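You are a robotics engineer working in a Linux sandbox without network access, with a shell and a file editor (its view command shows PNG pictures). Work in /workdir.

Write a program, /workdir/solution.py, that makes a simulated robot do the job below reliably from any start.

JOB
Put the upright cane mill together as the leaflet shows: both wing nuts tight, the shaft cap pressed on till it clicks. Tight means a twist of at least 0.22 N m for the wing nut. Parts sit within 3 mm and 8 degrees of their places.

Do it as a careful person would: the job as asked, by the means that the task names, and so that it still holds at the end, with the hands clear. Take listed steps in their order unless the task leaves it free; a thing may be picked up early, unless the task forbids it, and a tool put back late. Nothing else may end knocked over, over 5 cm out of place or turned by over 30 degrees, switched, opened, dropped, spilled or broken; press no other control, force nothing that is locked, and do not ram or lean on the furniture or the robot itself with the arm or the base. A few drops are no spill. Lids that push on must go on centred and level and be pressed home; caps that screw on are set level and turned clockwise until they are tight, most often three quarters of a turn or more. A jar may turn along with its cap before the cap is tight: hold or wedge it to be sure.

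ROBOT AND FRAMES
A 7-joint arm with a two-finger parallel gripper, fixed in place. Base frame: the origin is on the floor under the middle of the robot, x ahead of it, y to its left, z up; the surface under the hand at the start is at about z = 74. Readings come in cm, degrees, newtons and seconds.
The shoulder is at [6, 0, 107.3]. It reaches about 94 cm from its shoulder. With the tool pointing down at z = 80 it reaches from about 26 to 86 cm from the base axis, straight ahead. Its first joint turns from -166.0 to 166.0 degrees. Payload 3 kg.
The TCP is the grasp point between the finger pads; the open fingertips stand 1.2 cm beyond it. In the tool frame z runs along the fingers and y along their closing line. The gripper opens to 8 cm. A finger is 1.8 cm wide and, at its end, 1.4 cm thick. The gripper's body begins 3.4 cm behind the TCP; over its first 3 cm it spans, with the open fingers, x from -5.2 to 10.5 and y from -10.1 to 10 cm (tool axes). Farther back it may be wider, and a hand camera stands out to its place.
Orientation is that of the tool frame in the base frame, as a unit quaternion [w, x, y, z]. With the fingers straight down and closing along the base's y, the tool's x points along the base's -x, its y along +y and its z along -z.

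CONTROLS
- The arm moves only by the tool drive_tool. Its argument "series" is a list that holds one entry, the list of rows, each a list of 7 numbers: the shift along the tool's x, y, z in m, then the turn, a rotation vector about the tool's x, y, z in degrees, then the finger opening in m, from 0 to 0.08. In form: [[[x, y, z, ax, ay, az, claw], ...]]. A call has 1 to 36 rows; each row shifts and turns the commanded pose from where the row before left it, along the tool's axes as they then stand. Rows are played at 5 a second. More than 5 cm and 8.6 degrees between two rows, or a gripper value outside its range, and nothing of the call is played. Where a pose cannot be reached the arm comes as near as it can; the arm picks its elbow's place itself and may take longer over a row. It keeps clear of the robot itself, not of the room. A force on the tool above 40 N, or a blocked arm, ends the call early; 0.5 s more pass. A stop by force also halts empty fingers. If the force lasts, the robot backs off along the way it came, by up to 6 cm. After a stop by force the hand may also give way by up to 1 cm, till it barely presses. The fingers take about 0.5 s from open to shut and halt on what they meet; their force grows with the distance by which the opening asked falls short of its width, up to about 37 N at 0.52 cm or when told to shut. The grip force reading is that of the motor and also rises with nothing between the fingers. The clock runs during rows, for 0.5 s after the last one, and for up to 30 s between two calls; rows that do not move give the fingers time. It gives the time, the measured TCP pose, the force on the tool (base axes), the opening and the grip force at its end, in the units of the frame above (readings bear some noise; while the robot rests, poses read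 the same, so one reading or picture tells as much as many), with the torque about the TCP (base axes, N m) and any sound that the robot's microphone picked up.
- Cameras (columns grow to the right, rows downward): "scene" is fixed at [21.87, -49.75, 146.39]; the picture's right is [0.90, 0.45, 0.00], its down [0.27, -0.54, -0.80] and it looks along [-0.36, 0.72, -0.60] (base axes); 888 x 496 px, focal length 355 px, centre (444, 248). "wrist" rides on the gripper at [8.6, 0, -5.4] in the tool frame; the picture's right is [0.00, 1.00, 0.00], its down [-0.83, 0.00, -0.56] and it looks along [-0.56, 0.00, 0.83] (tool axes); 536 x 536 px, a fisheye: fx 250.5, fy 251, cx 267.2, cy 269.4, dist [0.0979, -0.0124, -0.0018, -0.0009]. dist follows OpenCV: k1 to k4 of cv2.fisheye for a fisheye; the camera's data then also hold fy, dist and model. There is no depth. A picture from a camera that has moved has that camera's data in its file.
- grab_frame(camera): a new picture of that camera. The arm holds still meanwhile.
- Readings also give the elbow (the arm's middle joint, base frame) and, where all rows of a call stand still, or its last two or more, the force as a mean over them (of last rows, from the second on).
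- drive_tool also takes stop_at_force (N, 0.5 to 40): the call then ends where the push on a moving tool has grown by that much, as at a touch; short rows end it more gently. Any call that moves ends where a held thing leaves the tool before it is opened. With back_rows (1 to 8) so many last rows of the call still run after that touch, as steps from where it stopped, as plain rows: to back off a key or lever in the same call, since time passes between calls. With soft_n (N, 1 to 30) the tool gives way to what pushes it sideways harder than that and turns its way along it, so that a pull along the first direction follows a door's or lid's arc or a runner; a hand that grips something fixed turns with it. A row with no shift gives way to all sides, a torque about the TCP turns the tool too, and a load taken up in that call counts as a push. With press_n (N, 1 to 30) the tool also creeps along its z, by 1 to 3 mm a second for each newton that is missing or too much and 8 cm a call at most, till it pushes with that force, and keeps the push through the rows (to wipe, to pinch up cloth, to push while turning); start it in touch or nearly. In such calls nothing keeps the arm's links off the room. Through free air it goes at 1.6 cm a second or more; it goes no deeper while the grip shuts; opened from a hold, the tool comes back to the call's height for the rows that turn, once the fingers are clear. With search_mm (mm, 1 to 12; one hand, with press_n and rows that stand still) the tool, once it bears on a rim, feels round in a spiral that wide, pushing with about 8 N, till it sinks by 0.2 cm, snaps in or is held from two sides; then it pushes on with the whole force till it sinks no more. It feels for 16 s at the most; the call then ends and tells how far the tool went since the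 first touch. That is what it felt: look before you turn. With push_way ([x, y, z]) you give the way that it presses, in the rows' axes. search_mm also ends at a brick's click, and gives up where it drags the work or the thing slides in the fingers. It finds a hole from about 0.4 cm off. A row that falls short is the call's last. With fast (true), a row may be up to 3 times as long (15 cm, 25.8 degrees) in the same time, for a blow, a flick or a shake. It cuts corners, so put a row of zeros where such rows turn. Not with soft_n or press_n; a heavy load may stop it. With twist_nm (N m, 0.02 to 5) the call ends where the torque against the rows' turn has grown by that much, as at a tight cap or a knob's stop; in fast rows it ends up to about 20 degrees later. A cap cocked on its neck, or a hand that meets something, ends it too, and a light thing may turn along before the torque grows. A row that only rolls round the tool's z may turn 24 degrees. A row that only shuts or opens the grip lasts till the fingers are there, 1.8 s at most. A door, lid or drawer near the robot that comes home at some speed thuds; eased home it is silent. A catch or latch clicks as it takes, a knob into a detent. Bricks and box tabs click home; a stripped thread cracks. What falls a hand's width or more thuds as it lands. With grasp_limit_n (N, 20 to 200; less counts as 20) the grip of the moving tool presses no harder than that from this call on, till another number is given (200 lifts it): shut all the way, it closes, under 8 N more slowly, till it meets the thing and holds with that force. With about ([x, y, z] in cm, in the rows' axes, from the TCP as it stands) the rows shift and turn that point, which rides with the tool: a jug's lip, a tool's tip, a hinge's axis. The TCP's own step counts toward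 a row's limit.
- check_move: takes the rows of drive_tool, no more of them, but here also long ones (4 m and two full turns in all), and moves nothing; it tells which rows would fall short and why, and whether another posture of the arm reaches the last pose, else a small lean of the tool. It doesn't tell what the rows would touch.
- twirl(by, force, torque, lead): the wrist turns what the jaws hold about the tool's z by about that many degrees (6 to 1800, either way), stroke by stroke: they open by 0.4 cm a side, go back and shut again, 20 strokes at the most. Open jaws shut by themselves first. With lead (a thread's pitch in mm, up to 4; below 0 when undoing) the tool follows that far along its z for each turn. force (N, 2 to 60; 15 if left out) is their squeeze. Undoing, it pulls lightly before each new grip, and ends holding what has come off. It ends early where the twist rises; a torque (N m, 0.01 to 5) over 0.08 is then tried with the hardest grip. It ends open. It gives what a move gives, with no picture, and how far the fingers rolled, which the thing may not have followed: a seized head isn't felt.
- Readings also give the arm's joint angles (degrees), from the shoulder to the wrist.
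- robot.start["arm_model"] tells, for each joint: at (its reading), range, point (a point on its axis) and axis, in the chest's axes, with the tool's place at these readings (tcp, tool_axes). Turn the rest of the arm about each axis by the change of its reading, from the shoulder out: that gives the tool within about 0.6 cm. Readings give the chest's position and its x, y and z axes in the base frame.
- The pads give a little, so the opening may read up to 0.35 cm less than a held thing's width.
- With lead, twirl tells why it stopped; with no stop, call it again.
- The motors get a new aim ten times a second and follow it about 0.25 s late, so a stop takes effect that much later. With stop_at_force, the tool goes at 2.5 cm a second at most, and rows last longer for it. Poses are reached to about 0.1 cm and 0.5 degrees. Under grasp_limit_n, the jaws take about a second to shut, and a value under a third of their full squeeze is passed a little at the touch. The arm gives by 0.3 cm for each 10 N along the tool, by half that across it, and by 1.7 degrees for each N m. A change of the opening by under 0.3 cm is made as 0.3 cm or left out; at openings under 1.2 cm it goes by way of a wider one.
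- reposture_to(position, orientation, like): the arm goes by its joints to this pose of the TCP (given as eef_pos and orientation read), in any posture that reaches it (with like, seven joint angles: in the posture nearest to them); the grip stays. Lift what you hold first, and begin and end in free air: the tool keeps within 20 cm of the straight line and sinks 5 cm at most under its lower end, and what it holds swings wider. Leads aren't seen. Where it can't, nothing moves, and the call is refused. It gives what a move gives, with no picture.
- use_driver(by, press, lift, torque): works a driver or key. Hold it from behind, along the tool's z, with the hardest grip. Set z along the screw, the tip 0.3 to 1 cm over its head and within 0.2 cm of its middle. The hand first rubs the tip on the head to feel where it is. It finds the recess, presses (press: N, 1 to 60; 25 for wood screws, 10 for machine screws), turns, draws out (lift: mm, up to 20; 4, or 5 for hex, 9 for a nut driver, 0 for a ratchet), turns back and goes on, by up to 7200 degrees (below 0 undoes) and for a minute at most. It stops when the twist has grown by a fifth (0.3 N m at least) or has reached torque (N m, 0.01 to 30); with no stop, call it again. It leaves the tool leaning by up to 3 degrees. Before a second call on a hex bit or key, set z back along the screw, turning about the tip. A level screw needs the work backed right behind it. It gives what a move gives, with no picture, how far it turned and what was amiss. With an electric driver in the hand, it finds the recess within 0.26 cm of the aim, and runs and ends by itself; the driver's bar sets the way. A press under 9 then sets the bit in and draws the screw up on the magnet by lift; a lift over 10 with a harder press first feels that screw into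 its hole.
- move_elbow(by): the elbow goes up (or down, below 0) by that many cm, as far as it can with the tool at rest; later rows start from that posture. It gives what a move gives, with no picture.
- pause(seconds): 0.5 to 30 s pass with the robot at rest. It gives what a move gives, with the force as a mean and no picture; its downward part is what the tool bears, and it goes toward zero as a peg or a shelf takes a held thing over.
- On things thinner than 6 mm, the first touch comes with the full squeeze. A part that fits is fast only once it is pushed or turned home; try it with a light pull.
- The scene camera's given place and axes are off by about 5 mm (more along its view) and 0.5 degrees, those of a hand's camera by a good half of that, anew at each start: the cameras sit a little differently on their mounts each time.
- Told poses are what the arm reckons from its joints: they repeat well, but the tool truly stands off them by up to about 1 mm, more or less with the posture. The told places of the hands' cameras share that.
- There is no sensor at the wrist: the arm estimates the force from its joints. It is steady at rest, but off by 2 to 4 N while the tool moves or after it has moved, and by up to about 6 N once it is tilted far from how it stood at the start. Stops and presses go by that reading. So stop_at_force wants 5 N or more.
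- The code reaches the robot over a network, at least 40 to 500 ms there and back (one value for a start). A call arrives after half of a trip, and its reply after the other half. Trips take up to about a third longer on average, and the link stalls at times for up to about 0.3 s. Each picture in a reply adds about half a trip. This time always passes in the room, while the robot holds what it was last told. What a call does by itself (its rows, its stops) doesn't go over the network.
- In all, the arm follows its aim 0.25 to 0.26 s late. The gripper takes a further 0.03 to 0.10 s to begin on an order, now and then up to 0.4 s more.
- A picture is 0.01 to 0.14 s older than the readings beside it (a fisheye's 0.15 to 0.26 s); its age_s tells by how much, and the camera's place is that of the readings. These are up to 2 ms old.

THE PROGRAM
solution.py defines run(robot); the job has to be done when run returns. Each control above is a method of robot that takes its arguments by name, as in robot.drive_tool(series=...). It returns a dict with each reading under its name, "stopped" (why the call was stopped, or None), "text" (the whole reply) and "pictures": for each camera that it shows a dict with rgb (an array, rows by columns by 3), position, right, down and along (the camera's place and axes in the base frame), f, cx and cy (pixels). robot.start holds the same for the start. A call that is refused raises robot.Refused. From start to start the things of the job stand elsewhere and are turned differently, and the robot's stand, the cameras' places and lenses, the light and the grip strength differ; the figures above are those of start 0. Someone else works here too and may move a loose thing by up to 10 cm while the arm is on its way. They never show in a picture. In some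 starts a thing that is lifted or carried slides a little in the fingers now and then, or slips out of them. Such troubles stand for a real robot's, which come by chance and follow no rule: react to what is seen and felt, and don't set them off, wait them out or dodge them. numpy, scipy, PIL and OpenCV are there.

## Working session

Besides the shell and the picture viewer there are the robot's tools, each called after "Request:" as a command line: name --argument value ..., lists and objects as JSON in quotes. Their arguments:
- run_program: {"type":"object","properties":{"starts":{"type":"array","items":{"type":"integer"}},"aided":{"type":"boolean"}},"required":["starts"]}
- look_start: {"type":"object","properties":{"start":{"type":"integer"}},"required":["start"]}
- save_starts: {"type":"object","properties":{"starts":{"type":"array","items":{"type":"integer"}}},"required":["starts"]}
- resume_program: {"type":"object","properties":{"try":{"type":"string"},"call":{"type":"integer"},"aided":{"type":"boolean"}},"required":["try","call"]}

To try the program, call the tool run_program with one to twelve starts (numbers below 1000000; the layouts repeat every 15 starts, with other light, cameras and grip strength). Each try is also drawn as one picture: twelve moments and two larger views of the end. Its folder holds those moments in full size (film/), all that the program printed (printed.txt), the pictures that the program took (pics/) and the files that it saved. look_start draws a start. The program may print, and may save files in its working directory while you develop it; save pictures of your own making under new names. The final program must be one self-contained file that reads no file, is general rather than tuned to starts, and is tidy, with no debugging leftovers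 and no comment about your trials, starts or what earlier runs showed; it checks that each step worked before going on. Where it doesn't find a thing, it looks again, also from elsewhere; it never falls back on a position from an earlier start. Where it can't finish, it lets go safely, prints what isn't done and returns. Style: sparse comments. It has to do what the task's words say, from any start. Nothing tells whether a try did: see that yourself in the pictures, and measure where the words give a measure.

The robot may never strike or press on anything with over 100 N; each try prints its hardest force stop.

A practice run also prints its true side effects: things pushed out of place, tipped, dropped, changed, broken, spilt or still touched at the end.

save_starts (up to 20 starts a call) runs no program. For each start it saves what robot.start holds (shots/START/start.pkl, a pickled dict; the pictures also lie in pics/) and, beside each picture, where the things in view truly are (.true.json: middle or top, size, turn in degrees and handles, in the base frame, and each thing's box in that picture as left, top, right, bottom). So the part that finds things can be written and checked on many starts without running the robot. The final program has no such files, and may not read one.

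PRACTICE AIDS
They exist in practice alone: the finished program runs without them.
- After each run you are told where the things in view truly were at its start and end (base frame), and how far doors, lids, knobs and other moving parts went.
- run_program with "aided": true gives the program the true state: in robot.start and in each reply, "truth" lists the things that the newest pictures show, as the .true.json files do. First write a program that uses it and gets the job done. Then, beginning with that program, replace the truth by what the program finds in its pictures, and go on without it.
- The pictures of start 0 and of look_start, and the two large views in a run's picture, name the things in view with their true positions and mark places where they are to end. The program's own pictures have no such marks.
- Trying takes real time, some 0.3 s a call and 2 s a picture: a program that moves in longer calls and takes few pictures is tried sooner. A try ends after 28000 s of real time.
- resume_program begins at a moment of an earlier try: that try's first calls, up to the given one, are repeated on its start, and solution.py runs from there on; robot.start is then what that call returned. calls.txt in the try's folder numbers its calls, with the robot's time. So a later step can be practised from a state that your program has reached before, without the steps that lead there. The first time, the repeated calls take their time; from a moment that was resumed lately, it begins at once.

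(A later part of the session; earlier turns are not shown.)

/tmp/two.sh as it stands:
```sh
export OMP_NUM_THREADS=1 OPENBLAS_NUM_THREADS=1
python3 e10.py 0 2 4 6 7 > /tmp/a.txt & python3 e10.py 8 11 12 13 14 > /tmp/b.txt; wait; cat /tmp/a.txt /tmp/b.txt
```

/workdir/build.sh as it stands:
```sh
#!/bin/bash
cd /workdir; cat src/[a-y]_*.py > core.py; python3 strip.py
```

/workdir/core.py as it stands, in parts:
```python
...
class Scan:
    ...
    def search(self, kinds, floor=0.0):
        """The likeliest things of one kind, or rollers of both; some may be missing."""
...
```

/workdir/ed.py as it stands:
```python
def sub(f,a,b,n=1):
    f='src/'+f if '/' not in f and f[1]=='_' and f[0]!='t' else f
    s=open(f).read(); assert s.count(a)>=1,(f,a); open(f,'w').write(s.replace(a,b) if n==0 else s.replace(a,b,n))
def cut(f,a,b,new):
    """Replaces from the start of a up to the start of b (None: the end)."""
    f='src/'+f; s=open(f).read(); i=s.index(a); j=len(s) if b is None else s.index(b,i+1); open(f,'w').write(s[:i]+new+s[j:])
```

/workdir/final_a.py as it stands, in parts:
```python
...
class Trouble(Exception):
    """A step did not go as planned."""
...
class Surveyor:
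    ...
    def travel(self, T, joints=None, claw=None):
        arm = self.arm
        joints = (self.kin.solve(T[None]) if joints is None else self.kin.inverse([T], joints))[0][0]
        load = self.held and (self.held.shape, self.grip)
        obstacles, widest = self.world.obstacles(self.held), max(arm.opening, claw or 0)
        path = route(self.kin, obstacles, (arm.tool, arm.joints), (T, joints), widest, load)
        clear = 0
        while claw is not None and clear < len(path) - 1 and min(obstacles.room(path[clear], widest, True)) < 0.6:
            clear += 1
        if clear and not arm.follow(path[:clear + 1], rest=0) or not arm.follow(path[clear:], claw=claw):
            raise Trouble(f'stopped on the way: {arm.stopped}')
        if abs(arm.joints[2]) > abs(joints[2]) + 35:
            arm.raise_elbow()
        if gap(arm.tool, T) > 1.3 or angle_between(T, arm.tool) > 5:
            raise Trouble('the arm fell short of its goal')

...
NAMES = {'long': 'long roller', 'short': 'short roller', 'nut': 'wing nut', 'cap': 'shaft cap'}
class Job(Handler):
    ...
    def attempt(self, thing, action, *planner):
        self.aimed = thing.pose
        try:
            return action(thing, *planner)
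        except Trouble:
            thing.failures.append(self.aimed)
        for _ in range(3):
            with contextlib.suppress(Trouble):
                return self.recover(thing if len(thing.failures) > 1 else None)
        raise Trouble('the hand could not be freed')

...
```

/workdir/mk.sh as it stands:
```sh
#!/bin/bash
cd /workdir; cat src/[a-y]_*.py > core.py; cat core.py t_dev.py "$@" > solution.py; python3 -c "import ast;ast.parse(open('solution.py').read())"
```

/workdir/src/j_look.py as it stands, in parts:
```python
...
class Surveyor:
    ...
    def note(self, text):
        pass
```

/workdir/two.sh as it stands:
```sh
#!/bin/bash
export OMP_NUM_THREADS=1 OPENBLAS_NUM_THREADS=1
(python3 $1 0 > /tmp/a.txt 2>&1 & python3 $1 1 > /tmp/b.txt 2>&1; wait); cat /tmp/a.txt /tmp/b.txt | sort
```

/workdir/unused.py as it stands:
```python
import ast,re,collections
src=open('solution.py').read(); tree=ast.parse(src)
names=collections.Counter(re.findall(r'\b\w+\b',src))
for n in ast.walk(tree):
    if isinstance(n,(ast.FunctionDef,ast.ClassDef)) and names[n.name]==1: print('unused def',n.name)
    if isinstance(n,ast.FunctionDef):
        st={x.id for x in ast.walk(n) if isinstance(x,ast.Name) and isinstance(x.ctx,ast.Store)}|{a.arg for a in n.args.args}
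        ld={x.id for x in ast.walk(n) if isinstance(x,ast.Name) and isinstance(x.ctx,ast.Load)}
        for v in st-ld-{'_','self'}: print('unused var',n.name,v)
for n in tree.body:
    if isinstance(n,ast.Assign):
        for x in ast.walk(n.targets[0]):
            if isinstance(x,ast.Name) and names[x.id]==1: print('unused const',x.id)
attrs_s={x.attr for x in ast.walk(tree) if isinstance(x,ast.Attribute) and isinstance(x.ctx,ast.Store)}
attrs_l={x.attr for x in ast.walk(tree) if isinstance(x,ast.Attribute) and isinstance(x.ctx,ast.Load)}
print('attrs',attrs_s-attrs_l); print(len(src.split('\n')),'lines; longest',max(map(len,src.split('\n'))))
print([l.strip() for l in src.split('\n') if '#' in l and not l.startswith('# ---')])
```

```bash
cd /workdir; grep -n "def distance" -A14 src/a_geom.py | tail -16; sed -n '/^def make_leaflet/,/^def make_finger/p' src/b_shapes.py; sleep 100; cat /tmp/a.txt /tmp/b.txt | sort -n | cut -c1-300
```

```text
--
218:    def distance(self, points):
219-        return np.min([solid.distance(points) for solid in self.solids], 0)
220-
221-    @functools.cached_property
222-    def points(self):
223-        """Points all over the surface; a coarse grain keeps the highest and outermost of each cell."""
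224-        points = []
225-        for face in (face for solid in self.solids for face in solid.faces):
226-            n = int(np.linalg.norm(face - np.roll(face, 1, 0), axis=1).max() / 0.3) + 1
227-            i, j = np.nonzero(np.add.outer(np.arange(n + 1), np.arange(n + 1)) <= n)
228-            points.append(np.stack([i, j, n - i - j], 1) / n @ face)
229-        points = np.vstack(points)
230-        points = points[self.distance(points) > -0.05]
231-        if self.grain > 0.5:
232-            points = points[np.argsort(-points[:, 2] - 0.3 * np.abs(points[:, :2]).sum(1))]
def make_leaflet():
    s = Shape(0.8, 1.0)
    card = [(-21, 0), (21, 0), (21, 30), (-21, 30)]
    s.outline(card, 0, walls=False, T=rx(62), tag='card')
    s.body(np.vstack([apply(rx(62), np.c_[card, np.zeros(4)]), cuboid((-21, 21), (15,), (0,))]))
    return s


def make_finger():
0 t71 D nut 3.0(0>0) | F nut 4.8(0>0 pinch)
1 t92 F long 4.4(12>12) | M long 1.6(36>54) | M nut 3.5(30>87)
2 t113 F gear 1.7(0>0) | F nut 5.1(0>0) | F short 3.1(20>20) | M long 7.2(6>84)
3 t52 M long 0.2(14>0) | F nut 2.4(0>0)
4 t49 F nut 6.7(0>0 pinch)
5 t59 F nut 2.6(20>20)
6 t56 F nut 3.6(0>0 pinch)
7 t214 F plate 7.2(20>20) | F short 1.7(0>0) | D bush 4.0(0>0) | F nut 4.7(15>15 pinch) | F short 4.2(6>6) | M short 1.3(36>54)
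8 t133 F plate 5.7(0>0) | F short 1.6(0>0) | T nut 1.0(15>15 pinch) | F nut 4.8(15>15 pinch) | F nut 2.5(0>0)
9 t52 M gear 3.7(40>40) | F nut 2.3(0>0)
10 t114 F short 4.2(6>6) | M short 1.7(36>54)
11 t53 F nut 3.7(30>30 pinch)
12 t61 F nut 3.6(15>15 pinch) | F nut 2.2(0>0)
13 t60 F nut 2.9(0>0 pinch) | M long 1.6(2>60)
14 t87 D plate 4.4(0>0) | F nut 3.9(15>15 pinch) | M long 0.8(6>20)
```

```bash
cd /workdir; grep -h -A3 "long from" runs/0[34]*_start{137,122,107,92}/log.txt 2>/dev/null | grep "from\|plan cost" | cut -c1-120; time ./two.sh e27.py | cut -c1-220
```

```text
 323 fetch long from [ 79.1 -29.4  76.4]
 356   plan cost 4.7 tilt 0>0 [-22.  68.  -0.  51.  -0.  61. -34.]
 402 mount long from [ 57.2 -13.4  76.4]
 413   plan cost 3.7 tilt 0>90 [-15.  28.  -0. 133.   0.  18.  -0.]
 445 mount long from [ 60.9 -33.9  83.4]
 454   plan cost 0.2 tilt 0>0 [-32.  26.  -0. 105.   0.  49.  45.]
 347 fetch long from [ 79.1 -29.4  76.4]
 380   plan cost 4.7 tilt 0>0 [-22.  66.  -0.  55.  -0.  59. -34.]
 432 mount long from [ 56.7 -14.9  76.4]
 445   plan cost 3.7 tilt 0>90 [-16.  28.  -0. 133.  -0.  19.  -1.]
 475 mount long from [ 60.8 -33.9  83.4]
 422 mount long from [ 79.1 -29.4  76.4]
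 457   plan cost 5.3 tilt 2>90 [ -23.   76.    0.   39.    1.   66. -129.]
 490 mount long from [ 60.9 -33.8  83.4]
 499   plan cost 0.2 tilt 0>0 [-32.  26.   0. 105.   0.  49.  46.]
 364 mount long from [ 79.1 -29.4  76.4]
 396   plan cost 5.4 tilt 2>90 [ -23.   76.    0.   39.    1.   65. -129.]
 448 mount long from [ 60.9 -33.9  83.4]
Still running in the background as job /tmp/bash_jobs.1000/96a8ee02323d (pid 9205).
```

```bash
cd /workdir; tail -n +16 /tmp/bash_jobs.1000/96a8ee02323d/stdout | cut -c1-200; ./mk.sh
```

```text
 364 mount long from [ 79.1 -29.4  76.4]
 396   plan cost 5.4 tilt 2>90 [ -23.   76.    0.   39.    1.   65. -129.]
 448 mount long from [ 60.9 -33.9  83.4]
                                    ~~~~^^^^^^^^
                                    ~~~~^^^^^^^^
                          ~~~~~~^^
                          ~~~~~~^^
              ~~~~^^^^^^^^^^^^^^^^^^^^^^^^^
              ~~~~^^^^^^^^^^^^^^^^^^^^^^^^^
         ~~~~~~~~~~~~^^
         ~~~~~~~~~~~~^^
    def load(f): return pickle.load(open(f,'rb'))
    def load(f): return pickle.load(open(f,'rb'))
    def sweep(s): return [s.next() for _ in range(7)]
    def sweep(s): return [s.next() for _ in range(7)]
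    s.k+=1; p=load(f'{s.d}/v{s.k:03d}.pkl'); v=View(p,s.arm,p['grip']); v.n=s.k; return v
    s.k+=1; p=load(f'{s.d}/v{s.k:03d}.pkl'); v=View(p,s.arm,p['grip']); v.n=s.k; return v
    try: j.take_stock()
    try: j.take_stock()
    views = self.sweep()
    views = self.sweep()
  File "/workdir/core.py", line 1982, in take_stock
  File "/workdir/core.py", line 1982, in take_stock
  File "/workdir/dev.py", line 5, in load
  File "/workdir/dev.py", line 5, in load
  File "/workdir/e27.py", line 15, in <module>
  File "/workdir/e27.py", line 15, in <module>
  File "/workdir/replay.py", line 10, in next
  File "/workdir/replay.py", line 10, in next
  File "/workdir/replay.py", line 12, in sweep
  File "/workdir/replay.py", line 12, in sweep
033:88 long 0.1/1.40
033:89 long 0.1/1.45
033:90 
033:91 long 0.3/1.47
033:92 long 0.1/1.40
033:93 long 0.2/1.56
033:94 
033:95 
034:100 shor 0.2/1.51
034:101 
034:102 
034:108 long 0.1/1.48
034:96 cap 0.1/0.94
034:97 shor 0.3/1.42
034:98 gear 23.6/1.35!! gear 27.8/1.35!! gear 19.7/1.35!! bush 23.2/1.59!! bush 25.5/1.59!! bush 28.6/1.59!! shor 11.6/1.49!! long 23.3/1.50!! shor 16.0/1.49!!
034:99 
036:103 long 0.1/1.44
036:104 long 0.1/1.58
036:105 shor 0.2/1.34 long 0.3/1.30
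036:106 long 0.3/1.47
036:107 long 0.2/1.30
036:109 
036:111 
036:112 shor 0.2/1.56
037:113 gear 23.4/1.57!! gear 27.7/1.57!! gear 19.5/1.57!! bush 23.2/1.64!! bush 25.5/1.64!! bush 28.5/1.64!! shor 11.5/1.63!! long 23.4/1.65!! shor 16.1/1.63!!
037:114 cap 0.2/0.91
037:115 shor 0.2/1.38
037:116 
037:117 
037:118 long 0.2/1.31
037:119 long 0.1/1.55
037:120 
041:121 long 0.1/1.30
041:122 long 0.1/1.32
041:123 long 0.1/1.42
041:124 
041:125 
041:126 cap 0.2/1.00
041:127 shor 0.2/1.51
041:128 gear 23.5/1.52!! gear 27.7/1.52!! gear 19.6/1.52!! bush 23.3/1.66!! bush 25.5/1.66!! bush 28.6/1.66!! shor 11.5/1.61!! long 23.4/1.63!! shor 16.0/1.61!!
041:129 
041:130 shor 0.2/1.49
041:131 
041:132 
043:135 
043:137 long 0.1/1.33
043:139 
043:142 shor 0.3/1.47
043:143 gear 23.5/1.46!! gear 27.8/1.46!! gear 19.6/1.46!! bush 23.2/1.60!! bush 25.5/1.60!! bush 28.6/1.60!! shor 11.6/1.55!! long 23.3/1.45!! shor 16.0/1.55!!
FileNotFoundError: [Errno 2] No such file or directory: 'runs/044_start143/v002.pkl'
FileNotFoundError: [Errno 2] No such file or directory: 'runs/045_start143/v002.pkl'
Traceback (most recent call last):
Traceback (most recent call last):
```

```bash
cd /workdir; cat e27.py | cut -c1-220
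```

```text
# first-pass regression over all logged surveys
from replay import *
import sys
cv2.setNumThreads(1)
class P(Replay):
    def make_sure(s,kinds,views,inspected): raise StopIteration
ds=sorted(d[:-10] for d in glob.glob('runs/*/world.pkl') if not d.startswith(('runs/025','runs/028','runs/035','runs/038','runs/039','runs/040')))
best={int(d.split('start')[1])%15:d for d in ds if not d.endswith(('031_start68','031_start74','031_start73','029_start38','033_start93','036_start112','034_start96'))}
ds=[d for d in ds if d>='runs/033' and not d.startswith(('runs/035','runs/038','runs/039','runs/040'))]
if len(sys.argv)>2: ds=[rdir(*map(int,a.split(':'))) for a in sys.argv[1:]]
else: ds=ds[int(sys.argv[1])::2]
for d in ds:
    j=P(d); n=int(d.split('start')[1])%15; ref=[(k,apply(T,LOOKS[k].core)) for k,T,_,_ in load(best[n]+'/world.pkl')['things'] if k!='nut']
    ref+=[('nut',np.array(t['centre'])) for t in truth(n) if 'nut' in t['name']]
    try: j.take_stock()
    except StopIteration: pass
    out=[]
    for k,c in ref:
        t=min((t for t in j.world.things if t.kind==k),key=lambda t:np.linalg.norm(t.core-c),default=None)
        e=np.linalg.norm(t.core-c) if t else 99
        if e>0.6 or not t.sure and k!='nut': out.append('%s %.1f/%.2f'%(k[:4],e,t.score if t else 0)+('!!' if e>1.5 else ''))
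    print(d[5:].replace('_start',':'),' '.join(out),flush=True)
```

```bash
cd /workdir; sed -i "s#'runs/040')#'runs/040','runs/044','runs/045')#g" e27.py; export OMP_NUM_THREADS=1 OPENBLAS_NUM_THREADS=1; (python3 e27.py 34:98 37:113 & python3 e27.py 41:128 43:143; wait); ./mk.sh
```

```text
034:98 
041:128 
037:113 
043:143 
```

Request:
run_program --starts '[149,150,152,154,157,158,172,173]'

```text
start 149: the program ran to its end; ended at 1209 s after 605 calls; force stops 0; side effects: none; picture: runs/046_start149/film.png
truly, at the start (base frame, cm): bronze bush middle [57.8, 6.8, 75.1], turned 27.0 degrees; bronze bush middle [48.3, 13.2, 75.1], turned -58.0 degrees; bronze bush middle [58.1, 39.8, 75.1], turned -31.0 degrees; bronze bush middle [60.9, 13.3, 75.1], turned 11.0 degrees; bronze bush middle [37.4, 22.2, 75.1], turned -97.0 degrees; bronze bush middle [76.8, 25.4, 75.1], turned 170.0 degrees; short roller middle [28.1, 41.5, 80.5], turned -17.0 degrees; black gear middle [61.2, 46.7, 75.1], turned -146.0 degrees; long drive roller middle [29.1, 56.7, 82.8], turned 169.0 degrees; black gear middle [59.8, 25.5, 75.1], turned 62.0 degrees; short roller middle [27.6, 81.9, 80.5], turned 123.0 degrees; black gear middle [85.5, 28.6, 75.1], turned -173.0 degrees; green bridge plate middle [9.8, 48.4, 74.7], turned 134.0 degrees; red crank middle [10.2, 59.1, 81.4], turned -45.0 degrees; wing nut middle [49.2, 58.8, 74.7], turned -178.0 degrees; wing nut middle [70.3, 19.9, 74.7], turned 67.0 degrees
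truly, at the end (base frame, cm): bronze bush middle [44.6, 43.0, 89.9], turned -120.0 degrees; bronze bush middle [41.0, 46.7, 89.9], turned 90.0 degrees; bronze bush middle [37.4, 50.3, 89.9], turned 47.0 degrees; short roller middle [37.5, 50.3, 84.9], turned -41.0 degrees; black gear middle [41.0, 46.7, 87.5], turned -45.0 degrees; long drive roller middle [41.0, 46.7, 87.0], turned 76.0 degrees; black gear middle [37.5, 50.3, 87.5], turned 19.0 degrees; short roller middle [44.6, 43.1, 84.9], turned -100.0 degrees; black gear middle [44.6, 43.1, 87.5], turned 20.0 degrees; green bridge plate middle [41.0, 46.6, 89.5], turned -45.0 degrees; red crank middle [46.4, 41.4, 95.6], turned -44.0 degrees; wing nut middle [49.2, 38.5, 91.4], turned -122.0 degrees; wing nut middle [32.9, 54.8, 91.4], turned 4.0 degrees; black shaft cap middle [41.0, 46.7, 95.5], turned -158.0 degrees
ok | seated 17 troubles 0 pics 106 cpu 374 MB 348

start 150: the program ran to its end; ended at 1150 s after 588 calls; force stops 0; side effects: none; picture: runs/046_start150/film.png
truly, at the start (base frame, cm): bronze bush middle [50.0, 19.4, 75.1], turned 155.0 degrees; bronze bush middle [54.4, 37.8, 75.1], turned -163.0 degrees; bronze bush middle [47.4, 36.8, 75.1], turned 148.0 degrees; bronze bush middle [63.4, 36.5, 75.1], turned -157.0 degrees; bronze bush middle [39.3, 24.0, 75.1], turned 60.0 degrees; bronze bush middle [61.7, 48.5, 75.1], turned -165.0 degrees; short roller middle [8.0, 56.7, 80.5], turned -68.0 degrees; black gear middle [79.6, 32.8, 75.1], turned 66.0 degrees; long drive roller middle [6.5, 85.0, 82.6], turned -46.0 degrees; black gear middle [53.7, 26.0, 75.1], turned -114.0 degrees; short roller middle [31.1, 82.5, 80.5], turned -112.0 degrees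; black gear middle [69.0, 23.0, 75.1], turned 21.0 degrees; green bridge plate middle [35.0, 37.9, 74.7], turned -46.0 degrees; red crank middle [10.2, 66.2, 81.4], turned -45.0 degrees; wing nut middle [46.5, 64.8, 74.7], turned -139.0 degrees; wing nut middle [58.9, 18.0, 74.7], turned -138.0 degrees
truly, at the end (base frame, cm): bronze bush middle [44.6, 50.1, 89.9], turned 18.0 degrees; bronze bush middle [37.4, 57.3, 89.9], turned 173.0 degrees; bronze bush middle [41.0, 53.7, 89.9], turned 37.0 degrees; short roller middle [37.4, 57.3, 84.9], turned -161.0 degrees; black gear middle [44.6, 50.1, 87.5], turned -161.0 degrees; long drive roller middle [41.0, 53.8, 87.0], turned 74.0 degrees; black gear middle [40.9, 53.7, 87.5], turned -46.0 degrees; short roller middle [44.6, 50.1, 84.9], turned -41.0 degrees; black gear middle [37.4, 57.3, 87.5], turned 20.0 degrees; green bridge plate middle [40.9, 53.7, 89.5], turned -45.0 degrees; red crank middle [46.2, 48.4, 95.6], turned -46.0 degrees; wing nut middle [49.1, 45.6, 91.4], turned -103.0 degrees; wing nut middle [32.9, 61.9, 91.4], turned 6.0 degrees; black shaft cap middle [41.0, 53.8, 95.5], turned -132.0 degrees
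ok | seated 17 troubles 1 pics 96 cpu 183 MB 347

start 152: the program ran to its end; ended at 1454 s after 648 calls; force stops 0; side effects: none; picture: runs/046_start152/film.png
truly, at the start (base frame, cm): bronze bush middle [52.2, -52.3, 75.1], turned -150.0 degrees; bronze bush middle [55.0, -24.3, 75.1], turned 143.0 degrees; bronze bush middle [38.9, -74.4, 75.1], turned 35.0 degrees; bronze bush middle [34.7, -49.0, 75.1], turned 22.0 degrees; bronze bush middle [15.1, -55.7, 75.1], turned -94.0 degrees; bronze bush middle [23.2, -52.4, 75.1], turned 0.0 degrees; short roller middle [86.2, -27.0, 80.5], turned 59.0 degrees; black gear middle [40.5, -42.3, 75.1], turned 115.0 degrees; long drive roller middle [80.0, -32.8, 76.4], turned 16.0 degrees; black gear middle [69.0, -40.6, 75.1], turned -59.0 degrees; short roller middle [63.8, -0.5, 80.5], turned -127.0 degrees; black gear middle [35.8, -61.9, 75.1], turned 144.0 degrees; green bridge plate middle [40.3, -27.2, 74.7], turned -130.0 degrees; red crank middle [74.7, -2.6, 81.4], turned -136.0 degrees; wing nut middle [53.6, -59.1, 74.7], turned -137.0 degrees; wing nut middle [50.5, -70.1, 74.7], turned -138.0 degrees
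truly, at the end (base frame, cm): bronze bush middle [60.8, -33.9, 89.9], turned 95.0 degrees; bronze bush middle [57.2, -37.5, 89.9], turned -78.0 degrees; bronze bush middle [64.4, -30.2, 89.9], turned 179.0 degrees; short roller middle [57.2, -37.4, 84.9], turned 170.0 degrees; black gear middle [64.4, -30.2, 87.5], turned 109.0 degrees; long drive roller middle [60.8, -34.0, 87.0], turned -75.0 degrees; black gear middle [57.2, -37.5, 87.5], turned -71.0 degrees; short roller middle [64.4, -30.3, 84.9], turned 169.0 degrees; black gear middle [60.8, -33.9, 87.5], turned -135.0 degrees; green bridge plate middle [60.8, -33.9, 89.5], turned -135.0 degrees; red crank middle [55.5, -39.3, 95.6], turned -135.0 degrees; wing nut middle [52.7, -42.1, 91.4], turned 131.0 degrees; wing nut middle [68.9, -25.8, 91.4], turned -72.0 degrees; black shaft cap middle [60.8, -34.0, 95.5], turned -19.0 degrees
ok | seated 17 troubles 1 pics 111 cpu 323 MB 350

start 154: the program ran to its end; ended at 1480 s after 613 calls; force stops 0; side effects: none; picture: runs/046_start154/film.png
truly, at the start (base frame, cm): bronze bush middle [65.2, 3.0, 75.1], turned -153.0 degrees; bronze bush middle [54.2, 18.1, 75.1], turned 114.0 degrees; bronze bush middle [56.6, 28.2, 75.1], turned 100.0 degrees; bronze bush middle [41.4, 26.4, 75.1], turned -58.0 degrees; bronze bush middle [69.5, 10.0, 75.1], turned -84.0 degrees; bronze bush middle [61.0, 9.7, 75.1], turned 24.0 degrees; short roller middle [15.3, 83.7, 80.5], turned -156.0 degrees; black gear middle [43.0, 15.1, 75.1], turned 128.0 degrees; long drive roller middle [58.9, 48.4, 82.6], turned 111.0 degrees; black gear middle [79.0, 16.2, 75.1], turned -113.0 degrees; short roller middle [32.9, 80.5, 80.5], turned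 114.0 degrees; black gear middle [64.5, 20.5, 75.1], turned -7.0 degrees; green bridge plate middle [26.0, 31.9, 74.7], turned -40.0 degrees; red crank middle [6.1, 55.6, 81.4], turned -40.0 degrees; wing nut middle [75.4, 23.2, 74.7], turned -2.0 degrees; wing nut middle [33.6, 38.4, 74.7], turned 108.0 degrees
truly, at the end (base frame, cm): bronze bush middle [37.4, 50.3, 89.9], turned -27.0 degrees; bronze bush middle [44.7, 43.1, 89.9], turned 4.0 degrees; bronze bush middle [41.1, 46.7, 89.9], turned 132.0 degrees; short roller middle [37.4, 50.3, 84.9], turned 139.0 degrees; black gear middle [41.0, 46.7, 87.5], turned 135.0 degrees; long drive roller middle [41.0, 46.7, 87.0], turned 15.0 degrees; black gear middle [37.4, 50.4, 87.5], turned -160.0 degrees; short roller middle [44.7, 43.1, 84.9], turned -160.0 degrees; black gear middle [44.7, 43.1, 87.5], turned 20.0 degrees; green bridge plate middle [41.1, 46.6, 89.5], turned -45.0 degrees; red crank middle [46.4, 41.4, 95.6], turned -45.0 degrees; wing nut middle [32.9, 54.8, 91.4], turned 5.0 degrees; wing nut middle [49.2, 38.5, 91.4], turned -109.0 degrees; black shaft cap middle [41.0, 46.7, 95.5], turned -121.0 degrees
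ok | seated 17 troubles 1 pics 113 cpu 472 MB 349

start 157: the program ran to its end; ended at 1513 s after 662 calls; force stops 0; side effects: none; picture: runs/046_start157/film.png
truly, at the start (base frame, cm): bronze bush middle [37.7, -12.4, 75.1], turned 85.0 degrees; bronze bush middle [55.0, -35.2, 75.1], turned -15.0 degrees; bronze bush middle [62.3, -27.5, 75.1], turned 110.0 degrees; bronze bush middle [45.7, 0.3, 75.1], turned -78.0 degrees; bronze bush middle [50.7, 10.0, 75.1], turned 8.0 degrees; bronze bush middle [71.8, -30.3, 75.1], turned -9.0 degrees; short roller middle [47.3, 18.6, 80.5], turned -17.0 degrees; black gear middle [50.1, -10.4, 75.1], turned -119.0 degrees; long drive roller middle [66.6, 58.4, 82.6], turned -65.0 degrees; black gear middle [69.8, -14.6, 75.1], turned 104.0 degrees; short roller middle [67.9, 50.9, 76.4], turned -89.0 degrees; black gear middle [38.0, -5.2, 75.1], turned -60.0 degrees; green bridge plate middle [37.5, 15.8, 74.7], turned -84.0 degrees; red crank middle [42.1, 47.1, 81.4], turned -89.0 degrees; wing nut middle [34.9, -19.0, 74.7], turned -172.0 degrees; wing nut middle [63.4, -3.3, 74.7], turned 164.0 degrees
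truly, at the end (base frame, cm): bronze bush middle [57.0, 9.0, 89.9], turned 12.0 degrees; bronze bush middle [57.0, 19.1, 89.9], turned -31.0 degrees; bronze bush middle [57.1, 14.1, 89.9], turned -113.0 degrees; short roller middle [57.0, 19.1, 84.9], turned 95.0 degrees; black gear middle [57.0, 14.1, 87.5], turned -90.0 degrees; long drive roller middle [57.1, 14.1, 87.0], turned 29.0 degrees; black gear middle [57.0, 19.1, 87.5], turned 154.0 degrees; short roller middle [57.0, 8.9, 84.9], turned 34.0 degrees; black gear middle [57.0, 9.0, 87.5], turned -26.0 degrees; green bridge plate middle [57.0, 14.1, 89.5], turned -90.0 degrees; red crank middle [57.0, 6.6, 95.6], turned -91.0 degrees; wing nut middle [57.0, 2.5, 91.4], turned -171.0 degrees; wing nut middle [57.0, 25.5, 91.4], turned 139.0 degrees; black shaft cap middle [57.1, 14.1, 95.5], turned 157.0 degrees
ok | seated 17 troubles 1 pics 126 cpu 341 MB 347

start 158: the program ran to its end; ended at 1221 s after 654 calls; force stops 0; side effects: none; picture: runs/046_start158/film.png
truly, at the start (base frame, cm): bronze bush middle [40.8, 0.5, 75.1], turned 173.0 degrees; bronze bush middle [41.1, -23.4, 75.1], turned -28.0 degrees; bronze bush middle [74.6, -26.3, 75.1], turned 12.0 degrees; bronze bush middle [48.1, -33.1, 75.1], turned 124.0 degrees; bronze bush middle [48.8, -19.1, 75.1], turned -122.0 degrees; bronze bush middle [58.1, -14.8, 75.1], turned 180.0 degrees; short roller middle [76.3, 34.1, 80.5], turned -68.0 degrees; black gear middle [49.0, -11.0, 75.1], turned -146.0 degrees; long drive roller middle [39.6, 19.0, 82.6], turned -111.0 degrees; black gear middle [68.3, -4.9, 75.1], turned -19.0 degrees; short roller middle [72.6, 19.9, 80.5], turned -12.0 degrees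; black gear middle [59.1, -6.5, 75.1], turned -126.0 degrees; green bridge plate middle [48.6, 8.9, 74.7], turned 91.0 degrees; red crank middle [45.7, 46.2, 81.4], turned -93.0 degrees; wing nut middle [68.7, 10.0, 74.7], turned 7.0 degrees; wing nut middle [79.2, -11.4, 74.7], turned -87.0 degrees
truly, at the end (base frame, cm): bronze bush middle [62.0, 9.0, 89.9], turned 84.0 degrees; bronze bush middle [62.1, 14.0, 89.9], turned 63.0 degrees; bronze bush middle [62.0, 19.1, 89.9], turned -67.0 degrees; short roller middle [62.0, 9.0, 84.9], turned 155.0 degrees; black gear middle [62.0, 19.1, 87.5], turned -25.0 degrees; long drive roller middle [62.1, 14.1, 87.0], turned -150.0 degrees; black gear middle [62.0, 9.0, 87.5], turned -25.0 degrees; short roller middle [62.0, 19.1, 84.9], turned 95.0 degrees; black gear middle [62.1, 14.0, 87.5], turned -91.0 degrees; green bridge plate middle [62.0, 14.1, 89.5], turned -90.0 degrees; red crank middle [62.1, 6.5, 95.6], turned -90.0 degrees; wing nut middle [62.0, 2.5, 91.4], turned -111.0 degrees; wing nut middle [62.0, 25.5, 91.4], turned -39.0 degrees; black shaft cap middle [62.1, 14.0, 95.5], turned 37.0 degrees
ok | seated 17 troubles 0 pics 113 cpu 372 MB 347

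start 172: the program ran to its end; ended at 1248 s after 602 calls; force stops 0; side effects: none; picture: runs/046_start172/film.png
truly, at the start (base frame, cm): bronze bush middle [37.7, -12.4, 75.1], turned 85.0 degrees; bronze bush middle [55.0, -35.2, 75.1], turned -15.0 degrees; bronze bush middle [62.3, -27.5, 75.1], turned 110.0 degrees; bronze bush middle [45.7, 0.3, 75.1], turned -78.0 degrees; bronze bush middle [50.7, 10.0, 75.1], turned 8.0 degrees; bronze bush middle [71.8, -30.3, 75.1], turned -9.0 degrees; short roller middle [47.3, 18.6, 80.5], turned -17.0 degrees; black gear middle [50.1, -10.4, 75.1], turned -119.0 degrees; long drive roller middle [66.6, 58.4, 82.6], turned -65.0 degrees; black gear middle [69.8, -14.6, 75.1], turned 104.0 degrees; short roller middle [67.9, 50.9, 76.4], turned -89.0 degrees; black gear middle [38.0, -5.2, 75.1], turned -60.0 degrees; green bridge plate middle [37.5, 15.8, 74.7], turned -84.0 degrees; red crank middle [42.1, 47.1, 81.4], turned -89.0 degrees; wing nut middle [34.9, -19.0, 74.7], turned -172.0 degrees; wing nut middle [63.4, -3.3, 74.7], turned 164.0 degrees
truly, at the end (base frame, cm): bronze bush middle [57.0, 14.0, 89.9], turned 153.0 degrees; bronze bush middle [57.0, 19.0, 89.9], turned 126.0 degrees; bronze bush middle [57.0, 8.9, 89.9], turned 118.0 degrees; short roller middle [57.0, 19.0, 84.9], turned -85.0 degrees; black gear middle [57.0, 14.0, 87.5], turned -91.0 degrees; long drive roller middle [57.0, 14.0, 87.0], turned 31.0 degrees; black gear middle [57.0, 19.0, 87.5], turned -25.0 degrees; short roller middle [56.9, 8.9, 84.9], turned 34.0 degrees; black gear middle [57.0, 8.8, 87.5], turned -25.0 degrees; green bridge plate middle [57.0, 14.0, 89.5], turned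 -90.0 degrees; red crank middle [57.1, 6.5, 95.6], turned -89.0 degrees; wing nut middle [57.0, 25.5, 91.4], turned -153.0 degrees; wing nut middle [57.0, 2.5, 91.4], turned -167.0 degrees; black shaft cap middle [57.0, 14.0, 95.5], turned -139.0 degrees
ok | seated 17 troubles 0 pics 105 cpu 301 MB 348

start 173: the program ran to its end; ended at 1323 s after 692 calls; force stops 0; side effects: none; picture: runs/046_start173/film.png
truly, at the start (base frame, cm): bronze bush middle [40.8, 0.5, 75.1], turned 173.0 degrees; bronze bush middle [41.1, -23.4, 75.1], turned -28.0 degrees; bronze bush middle [74.6, -26.3, 75.1], turned 12.0 degrees; bronze bush middle [48.1, -33.1, 75.1], turned 124.0 degrees; bronze bush middle [48.8, -19.1, 75.1], turned -122.0 degrees; bronze bush middle [58.1, -14.8, 75.1], turned 180.0 degrees; short roller middle [76.3, 34.1, 80.5], turned -68.0 degrees; black gear middle [49.0, -11.0, 75.1], turned -146.0 degrees; long drive roller middle [39.6, 19.0, 82.6], turned -111.0 degrees; black gear middle [68.3, -4.9, 75.1], turned -19.0 degrees; short roller middle [72.6, 19.9, 80.5], turned -12.0 degrees; black gear middle [59.1, -6.5, 75.1], turned -126.0 degrees; green bridge plate middle [48.6, 8.9, 74.7], turned 91.0 degrees; red crank middle [45.7, 46.2, 81.4], turned -93.0 degrees; wing nut middle [68.7, 10.0, 74.7], turned 7.0 degrees; wing nut middle [79.2, -11.4, 74.7], turned -87.0 degrees
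truly, at the end (base frame, cm): bronze bush middle [62.0, 8.9, 89.9], turned 85.0 degrees; bronze bush middle [62.0, 19.2, 89.9], turned 134.0 degrees; bronze bush middle [62.0, 14.0, 89.9], turned -14.0 degrees; short roller middle [62.0, 19.2, 84.9], turned 94.0 degrees; black gear middle [62.0, 19.2, 87.5], turned -26.0 degrees; long drive roller middle [62.0, 14.0, 87.0], turned -150.0 degrees; black gear middle [62.0, 8.9, 87.5], turned -26.0 degrees; short roller middle [61.9, 8.9, 84.9], turned 35.0 degrees; black gear middle [62.0, 14.0, 87.5], turned -89.0 degrees; green bridge plate middle [62.0, 14.0, 89.5], turned 90.0 degrees; red crank middle [62.0, 6.5, 95.6], turned -90.0 degrees; wing nut middle [62.0, 2.5, 91.4], turned 173.0 degrees; wing nut middle [62.0, 25.5, 91.4], turned -41.0 degrees; black shaft cap middle [62.0, 14.0, 95.5], turned 111.0 degrees
ok | seated 17 troubles 2 pics 130 cpu 286 MB 346
```

```bash
cd /workdir; grep -n -B3 "TROUBLE" runs/046_start*/log.txt | cut -c6-250; echo; for d in runs/046_start*; do echo $d $(grep -A1 "stroke" $d/log.txt | grep stroke | awk '$0~/M \[/' | python3 -c "
import sys,re
for l in sys.stdin:
    m=re.search(r'z (\S+) w (\S+) M \[([^]]*)\]',l); t=float(m[3].split()[2])
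    if t>=0.75: print('z',m[1],'Mz',t,end='; ')
") $(grep -c "heard: snap'" $d/log.txt) $(grep -c "looking for" $d/log.txt); done; grep stroke runs/046_start149/log.txt | cut -c1-130
```

```text
046_start150/log.txt-77- 258     travel [ 72.  52. -15.  68.  13.  62.  86.] for [62. 51.  0. 68. -0. 61. 92.] off 0.08 0.2 
046_start150/log.txt-78- 258     [(array([47.9, 63.7, 75.2]), 0, '1.24 0.50'), (array([47.9, 63.7, 75.2]), 0, '1.22 0.51'), (array([47.9, 63.7, 75.2]), 0, '1.24 0.51')]
046_start150/log.txt-79- 258   close (array([47.9, 63.7, 75.2]), 0, '1.24 0.50') view 28
046_start150/log.txt:80: 258 TROUBLE the nut did not come along | None

046_start152/log.txt-85- 360   plan cost 7.3 tilt 45>45 [-64.  66.   7.  67.  49.  55.  63.]
046_start152/log.txt-86- 364   close [-0.01  0.02  0.  ] [-0.   0.  -0.4] 0.53 view 33
046_start152/log.txt-87- 369   grip 1.14 for 2.58 off [-0.18 -0.07  0.25]
046_start152/log.txt:88: 370 TROUBLE the fingers missed the nut | None

046_start154/log.txt-58- 190   close [ 0.01 -0.01  0.  ] [0. 0. 0.] 0.58 view 21
046_start154/log.txt-59- 194   grip 2.88 for 2.96 off [-0.   -0.03  0.02]
046_start154/log.txt-60- 204    ! stopped in row 36: the held thing left the tool; the commanded pose is now the measured one ['heard: thud'] [44.69 43.05 85.22] [ 0.5 -1.7 -1.5] 0.0
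046_start154/log.txt:61: 204 TROUBLE stopped on the way: stopped in row 36: the held thing left the tool; the commanded pose is now the measured one | stopped in row 36: the held thing left the tool; the commanded pose is now the measured one

046_start157/log.txt-114- 473   close [ 0.02 -0.01  0.  ] [0.   0.   0.31] 0.41 view 42
046_start157/log.txt-115- 478   grip 1.77 for 1.92 off [ 0.   -0.06  0.17]
046_start157/log.txt-116- 485    ! stopped in row 22: the held thing left the tool; the commanded pose is now the measured one ['heard: thud'] [ 45.45 -41.7   86.64] [ 0.4  0.6 -0.1] 0.0
046_start157/log.txt:117: 485 TROUBLE stopped on the way: stopped in row 22: the held thing left the tool; the commanded pose is now the measured one | stopped in row 22: the held thing left the tool; the commanded pose is now the measured one

046_start173/log.txt-134- 457   close [ 0.01 -0.01  0.  ] [0. 0. 0.] 0.42 view 49
046_start173/log.txt-135- 459   grip 1.58 for 1.55 off [-0.02 -0.   -0.01]
046_start173/log.txt-136- 463    ! stopped in row 5: the held thing left the tool; the commanded pose is now the measured one [] [ 68.24 -18.57  99.81] [ 0.2 -1.7 -0.5] 0.0
046_start173/log.txt:137: 463 TROUBLE stopped on the way: stopped in row 5: the held thing left the tool; the commanded pose is now the measured one | stopped in row 5: the held thing left the tool; the commanded pose is now the measured one

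046_start173/log.txt-265- 847   plan cost 0.4 tilt 38>59 [-15.  59.  -9.  79. -47.  42. -69.]
046_start173/log.txt-266- 850   close [0. 0. 0.] [ 0.   -0.   -0.07] 0.46 view 99
046_start173/log.txt-267- 856   grip 0.0 for 4.30 off [ 0.04  0.03 -0.06]
046_start173/log.txt:268: 857 TROUBLE the fingers missed the nut | None

runs/046_start149 z 16.21 Mz 0.94; z 16.18 Mz 0.89; 1 2
runs/046_start150 z 16.21 Mz 0.84; z 16.17 Mz 1.33; 1 2
runs/046_start152 z 16.22 Mz 1.16; z 16.18 Mz 0.75; 1 2
runs/046_start154 z 16.21 Mz 1.05; z 16.18 Mz 0.79; 1 4
runs/046_start157 z 16.22 Mz 1.15; z 16.19 Mz 0.79; 1 3
runs/046_start158 z 16.19 Mz 0.79; z 16.18 Mz 0.75; 1 3
runs/046_start172 z 16.22 Mz 0.99; z 16.23 Mz 1.15; 1 2
runs/046_start173 z 16.23 Mz 0.75; z 16.18 Mz 1.01; 1 5
 853   stroke 105 z 16.93 w 1.66 M [-0.19  0.18 -0.11] F [1.5 2.8 0.4] 
 863   stroke 178 z 16.89 w 1.66 M [ 0.14  0.37 -0.09] F [-1.   1.6  0.7] 
 872   stroke 179 z 16.83 w 1.68 M [-0.14  0.19 -0.2 ] F [ 2.   2.7 -1.4] 
 884   stroke 180 z 16.77 w 1.68 M [ 0.02  0.14 -0.13] F [ 2.   2.2 -4.5] 
 894   stroke 179 z 16.71 w 1.66 M [ 0.24  0.27 -0.1 ] F [-1.   1.6  0.2] 
 902   stroke 181 z 16.64 w 1.66 M [ 0.08  0.21 -0.04] F [ 3.1  1.8 -1.8] 
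 912   stroke 179 z 16.58 w 1.55 M [ 0.02  0.21 -0.11] F [1.9 1.5 0.7] 
 922   stroke 181 z 16.52 w 1.55 M [ 0.01 -0.05 -0.04] F [ 3.5  4.2 -0.9] 
 934   stroke 179 z 16.46 w 1.55 M [-0.09  0.12 -0.12] F [ 1.4  1.9 -1.8] 
 945   stroke 181 z 16.39 w 1.55 M [-0.15  0.25 -0.07] F [ 3.2  5.9 -0.7] 
 955   stroke 180 z 16.33 w 1.53 M [ 0.19  0.2  -0.16] F [ 1.   0.6 -1.5] 
 964   stroke 180 z 16.27 w 1.55 M [-0.07  0.19 -0.05] F [ 1.5  1.7 -1.4] 
 973   stroke 162 z 16.21 w 1.7 M [-0.27  0.26  0.94] F [1.5 0.5 1.7] 
1021   stroke 196 z 16.93 w 1.66 M [-0.05  0.37  0.04] F [-0.3  3.   0.1] 
1032   stroke 180 z 16.86 w 1.68 M [-0.09  0.26 -0.07] F [ 0.2  3.1 -1.9] 
1040   stroke 180 z 16.80 w 1.64 M [ 0.17  0.13 -0.02] F [ 0.   1.9 -0.3] 
1049   stroke 180 z 16.74 w 1.66 M [ 0.03  0.19 -0.08] F [-1.1  1.4 -2.3] 
1058   stroke 180 z 16.68 w 1.66 M [-0.16  0.22 -0.13] F [ 1.9  1.9 -0.9] 
1067   stroke 181 z 16.61 w 1.51 M [-0.05  0.25 -0.15] F [-1.6 -1.6 -1.7] 
1079   stroke 179 z 16.55 w 1.55 M [-0.07  0.03  0.03] F [ 1.   1.6 -2. ] 
1090   stroke 179 z 16.49 w 1.57 M [-0.16  0.06 -0.03] F [ 1.3  3.2 -3.6] 
1099   stroke 181 z 16.43 w 1.55 M [-0.06  0.23 -0.18] F [-1.1 -0.1 -1.8] 
1110   stroke 180 z 16.36 w 1.55 M [-0.13  0.08 -0.08] F [-2.   2.7 -0.1] 
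1119   stroke 180 z 16.30 w 1.55 M [-0.03  0.06  0.  ] F [0.7 2.4 0.8] 
1128   stroke 179 z 16.24 w 1.57 M [-0.21  0.   -0.11] F [ 0.2  3.1 -0.5] 
1135   stroke 63 z 16.18 w 1.7 M [0.05 0.05 0.89] F [ 3.5  0.8 -1.3] 
```

```bash
cd /workdir; cat > /tmp/p.py <<'E'
from ed import sub
sub('k_job.py', """        except Trouble:
            self.note(f'TROUBLE {__import__("sys").exc_info()[1]} | {self.arm.stopped}')
""", """        except Trouble as trouble:
            print(f'Trouble with the {NAMES.get(thing.kind, thing.kind)}: {trouble}')
            self.note(f'TROUBLE {trouble} | {self.arm.stopped}')
""")
sub('j_look.py', """raise Trouble(f'stopped on the way: {arm.stopped}')""", """raise Trouble(arm.stopped.split(';')[0])""")
E
PYTHONPATH=. python3 /tmp/p.py; ./build.sh; python3 unused.py; diff final_a.py solution.py; cp solution.py final_b.py
```

```text
attrs set()
2665 lines; longest 136
['# A rest is a tilt about x and a roll about y. Rests come in groups that are tried together, the usual one first.', 'LINK_RADIUS = 6.3  # with about 1.5 to spare']
223c223
<         """Points all over the surface."""
---
>         """Points all over the surface; a coarse grain keeps the highest and outermost of each cell."""
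230a231,232
>         if self.grain > 0.5:
>             points = points[np.argsort(-points[:, 2] - 0.3 * np.abs(points[:, :2]).sum(1))]
1699a1702,1704
>         for tall in self.things:
>             if tall.kind in ('frame', 'leaflet'):
>                 costs += np.maximum(0, 12 - tall.shape.distance(apply(inv(tall.pose), spots + 4 * UP))) / 4
1907c1912
<             raise Trouble(f'stopped on the way: {arm.stopped}')
---
>             raise Trouble(arm.stopped.split(';')[0])
2567c2572,2573
<         except Trouble:
---
>         except Trouble as trouble:
>             print(f'Trouble with the {NAMES.get(thing.kind, thing.kind)}: {trouble}')
```

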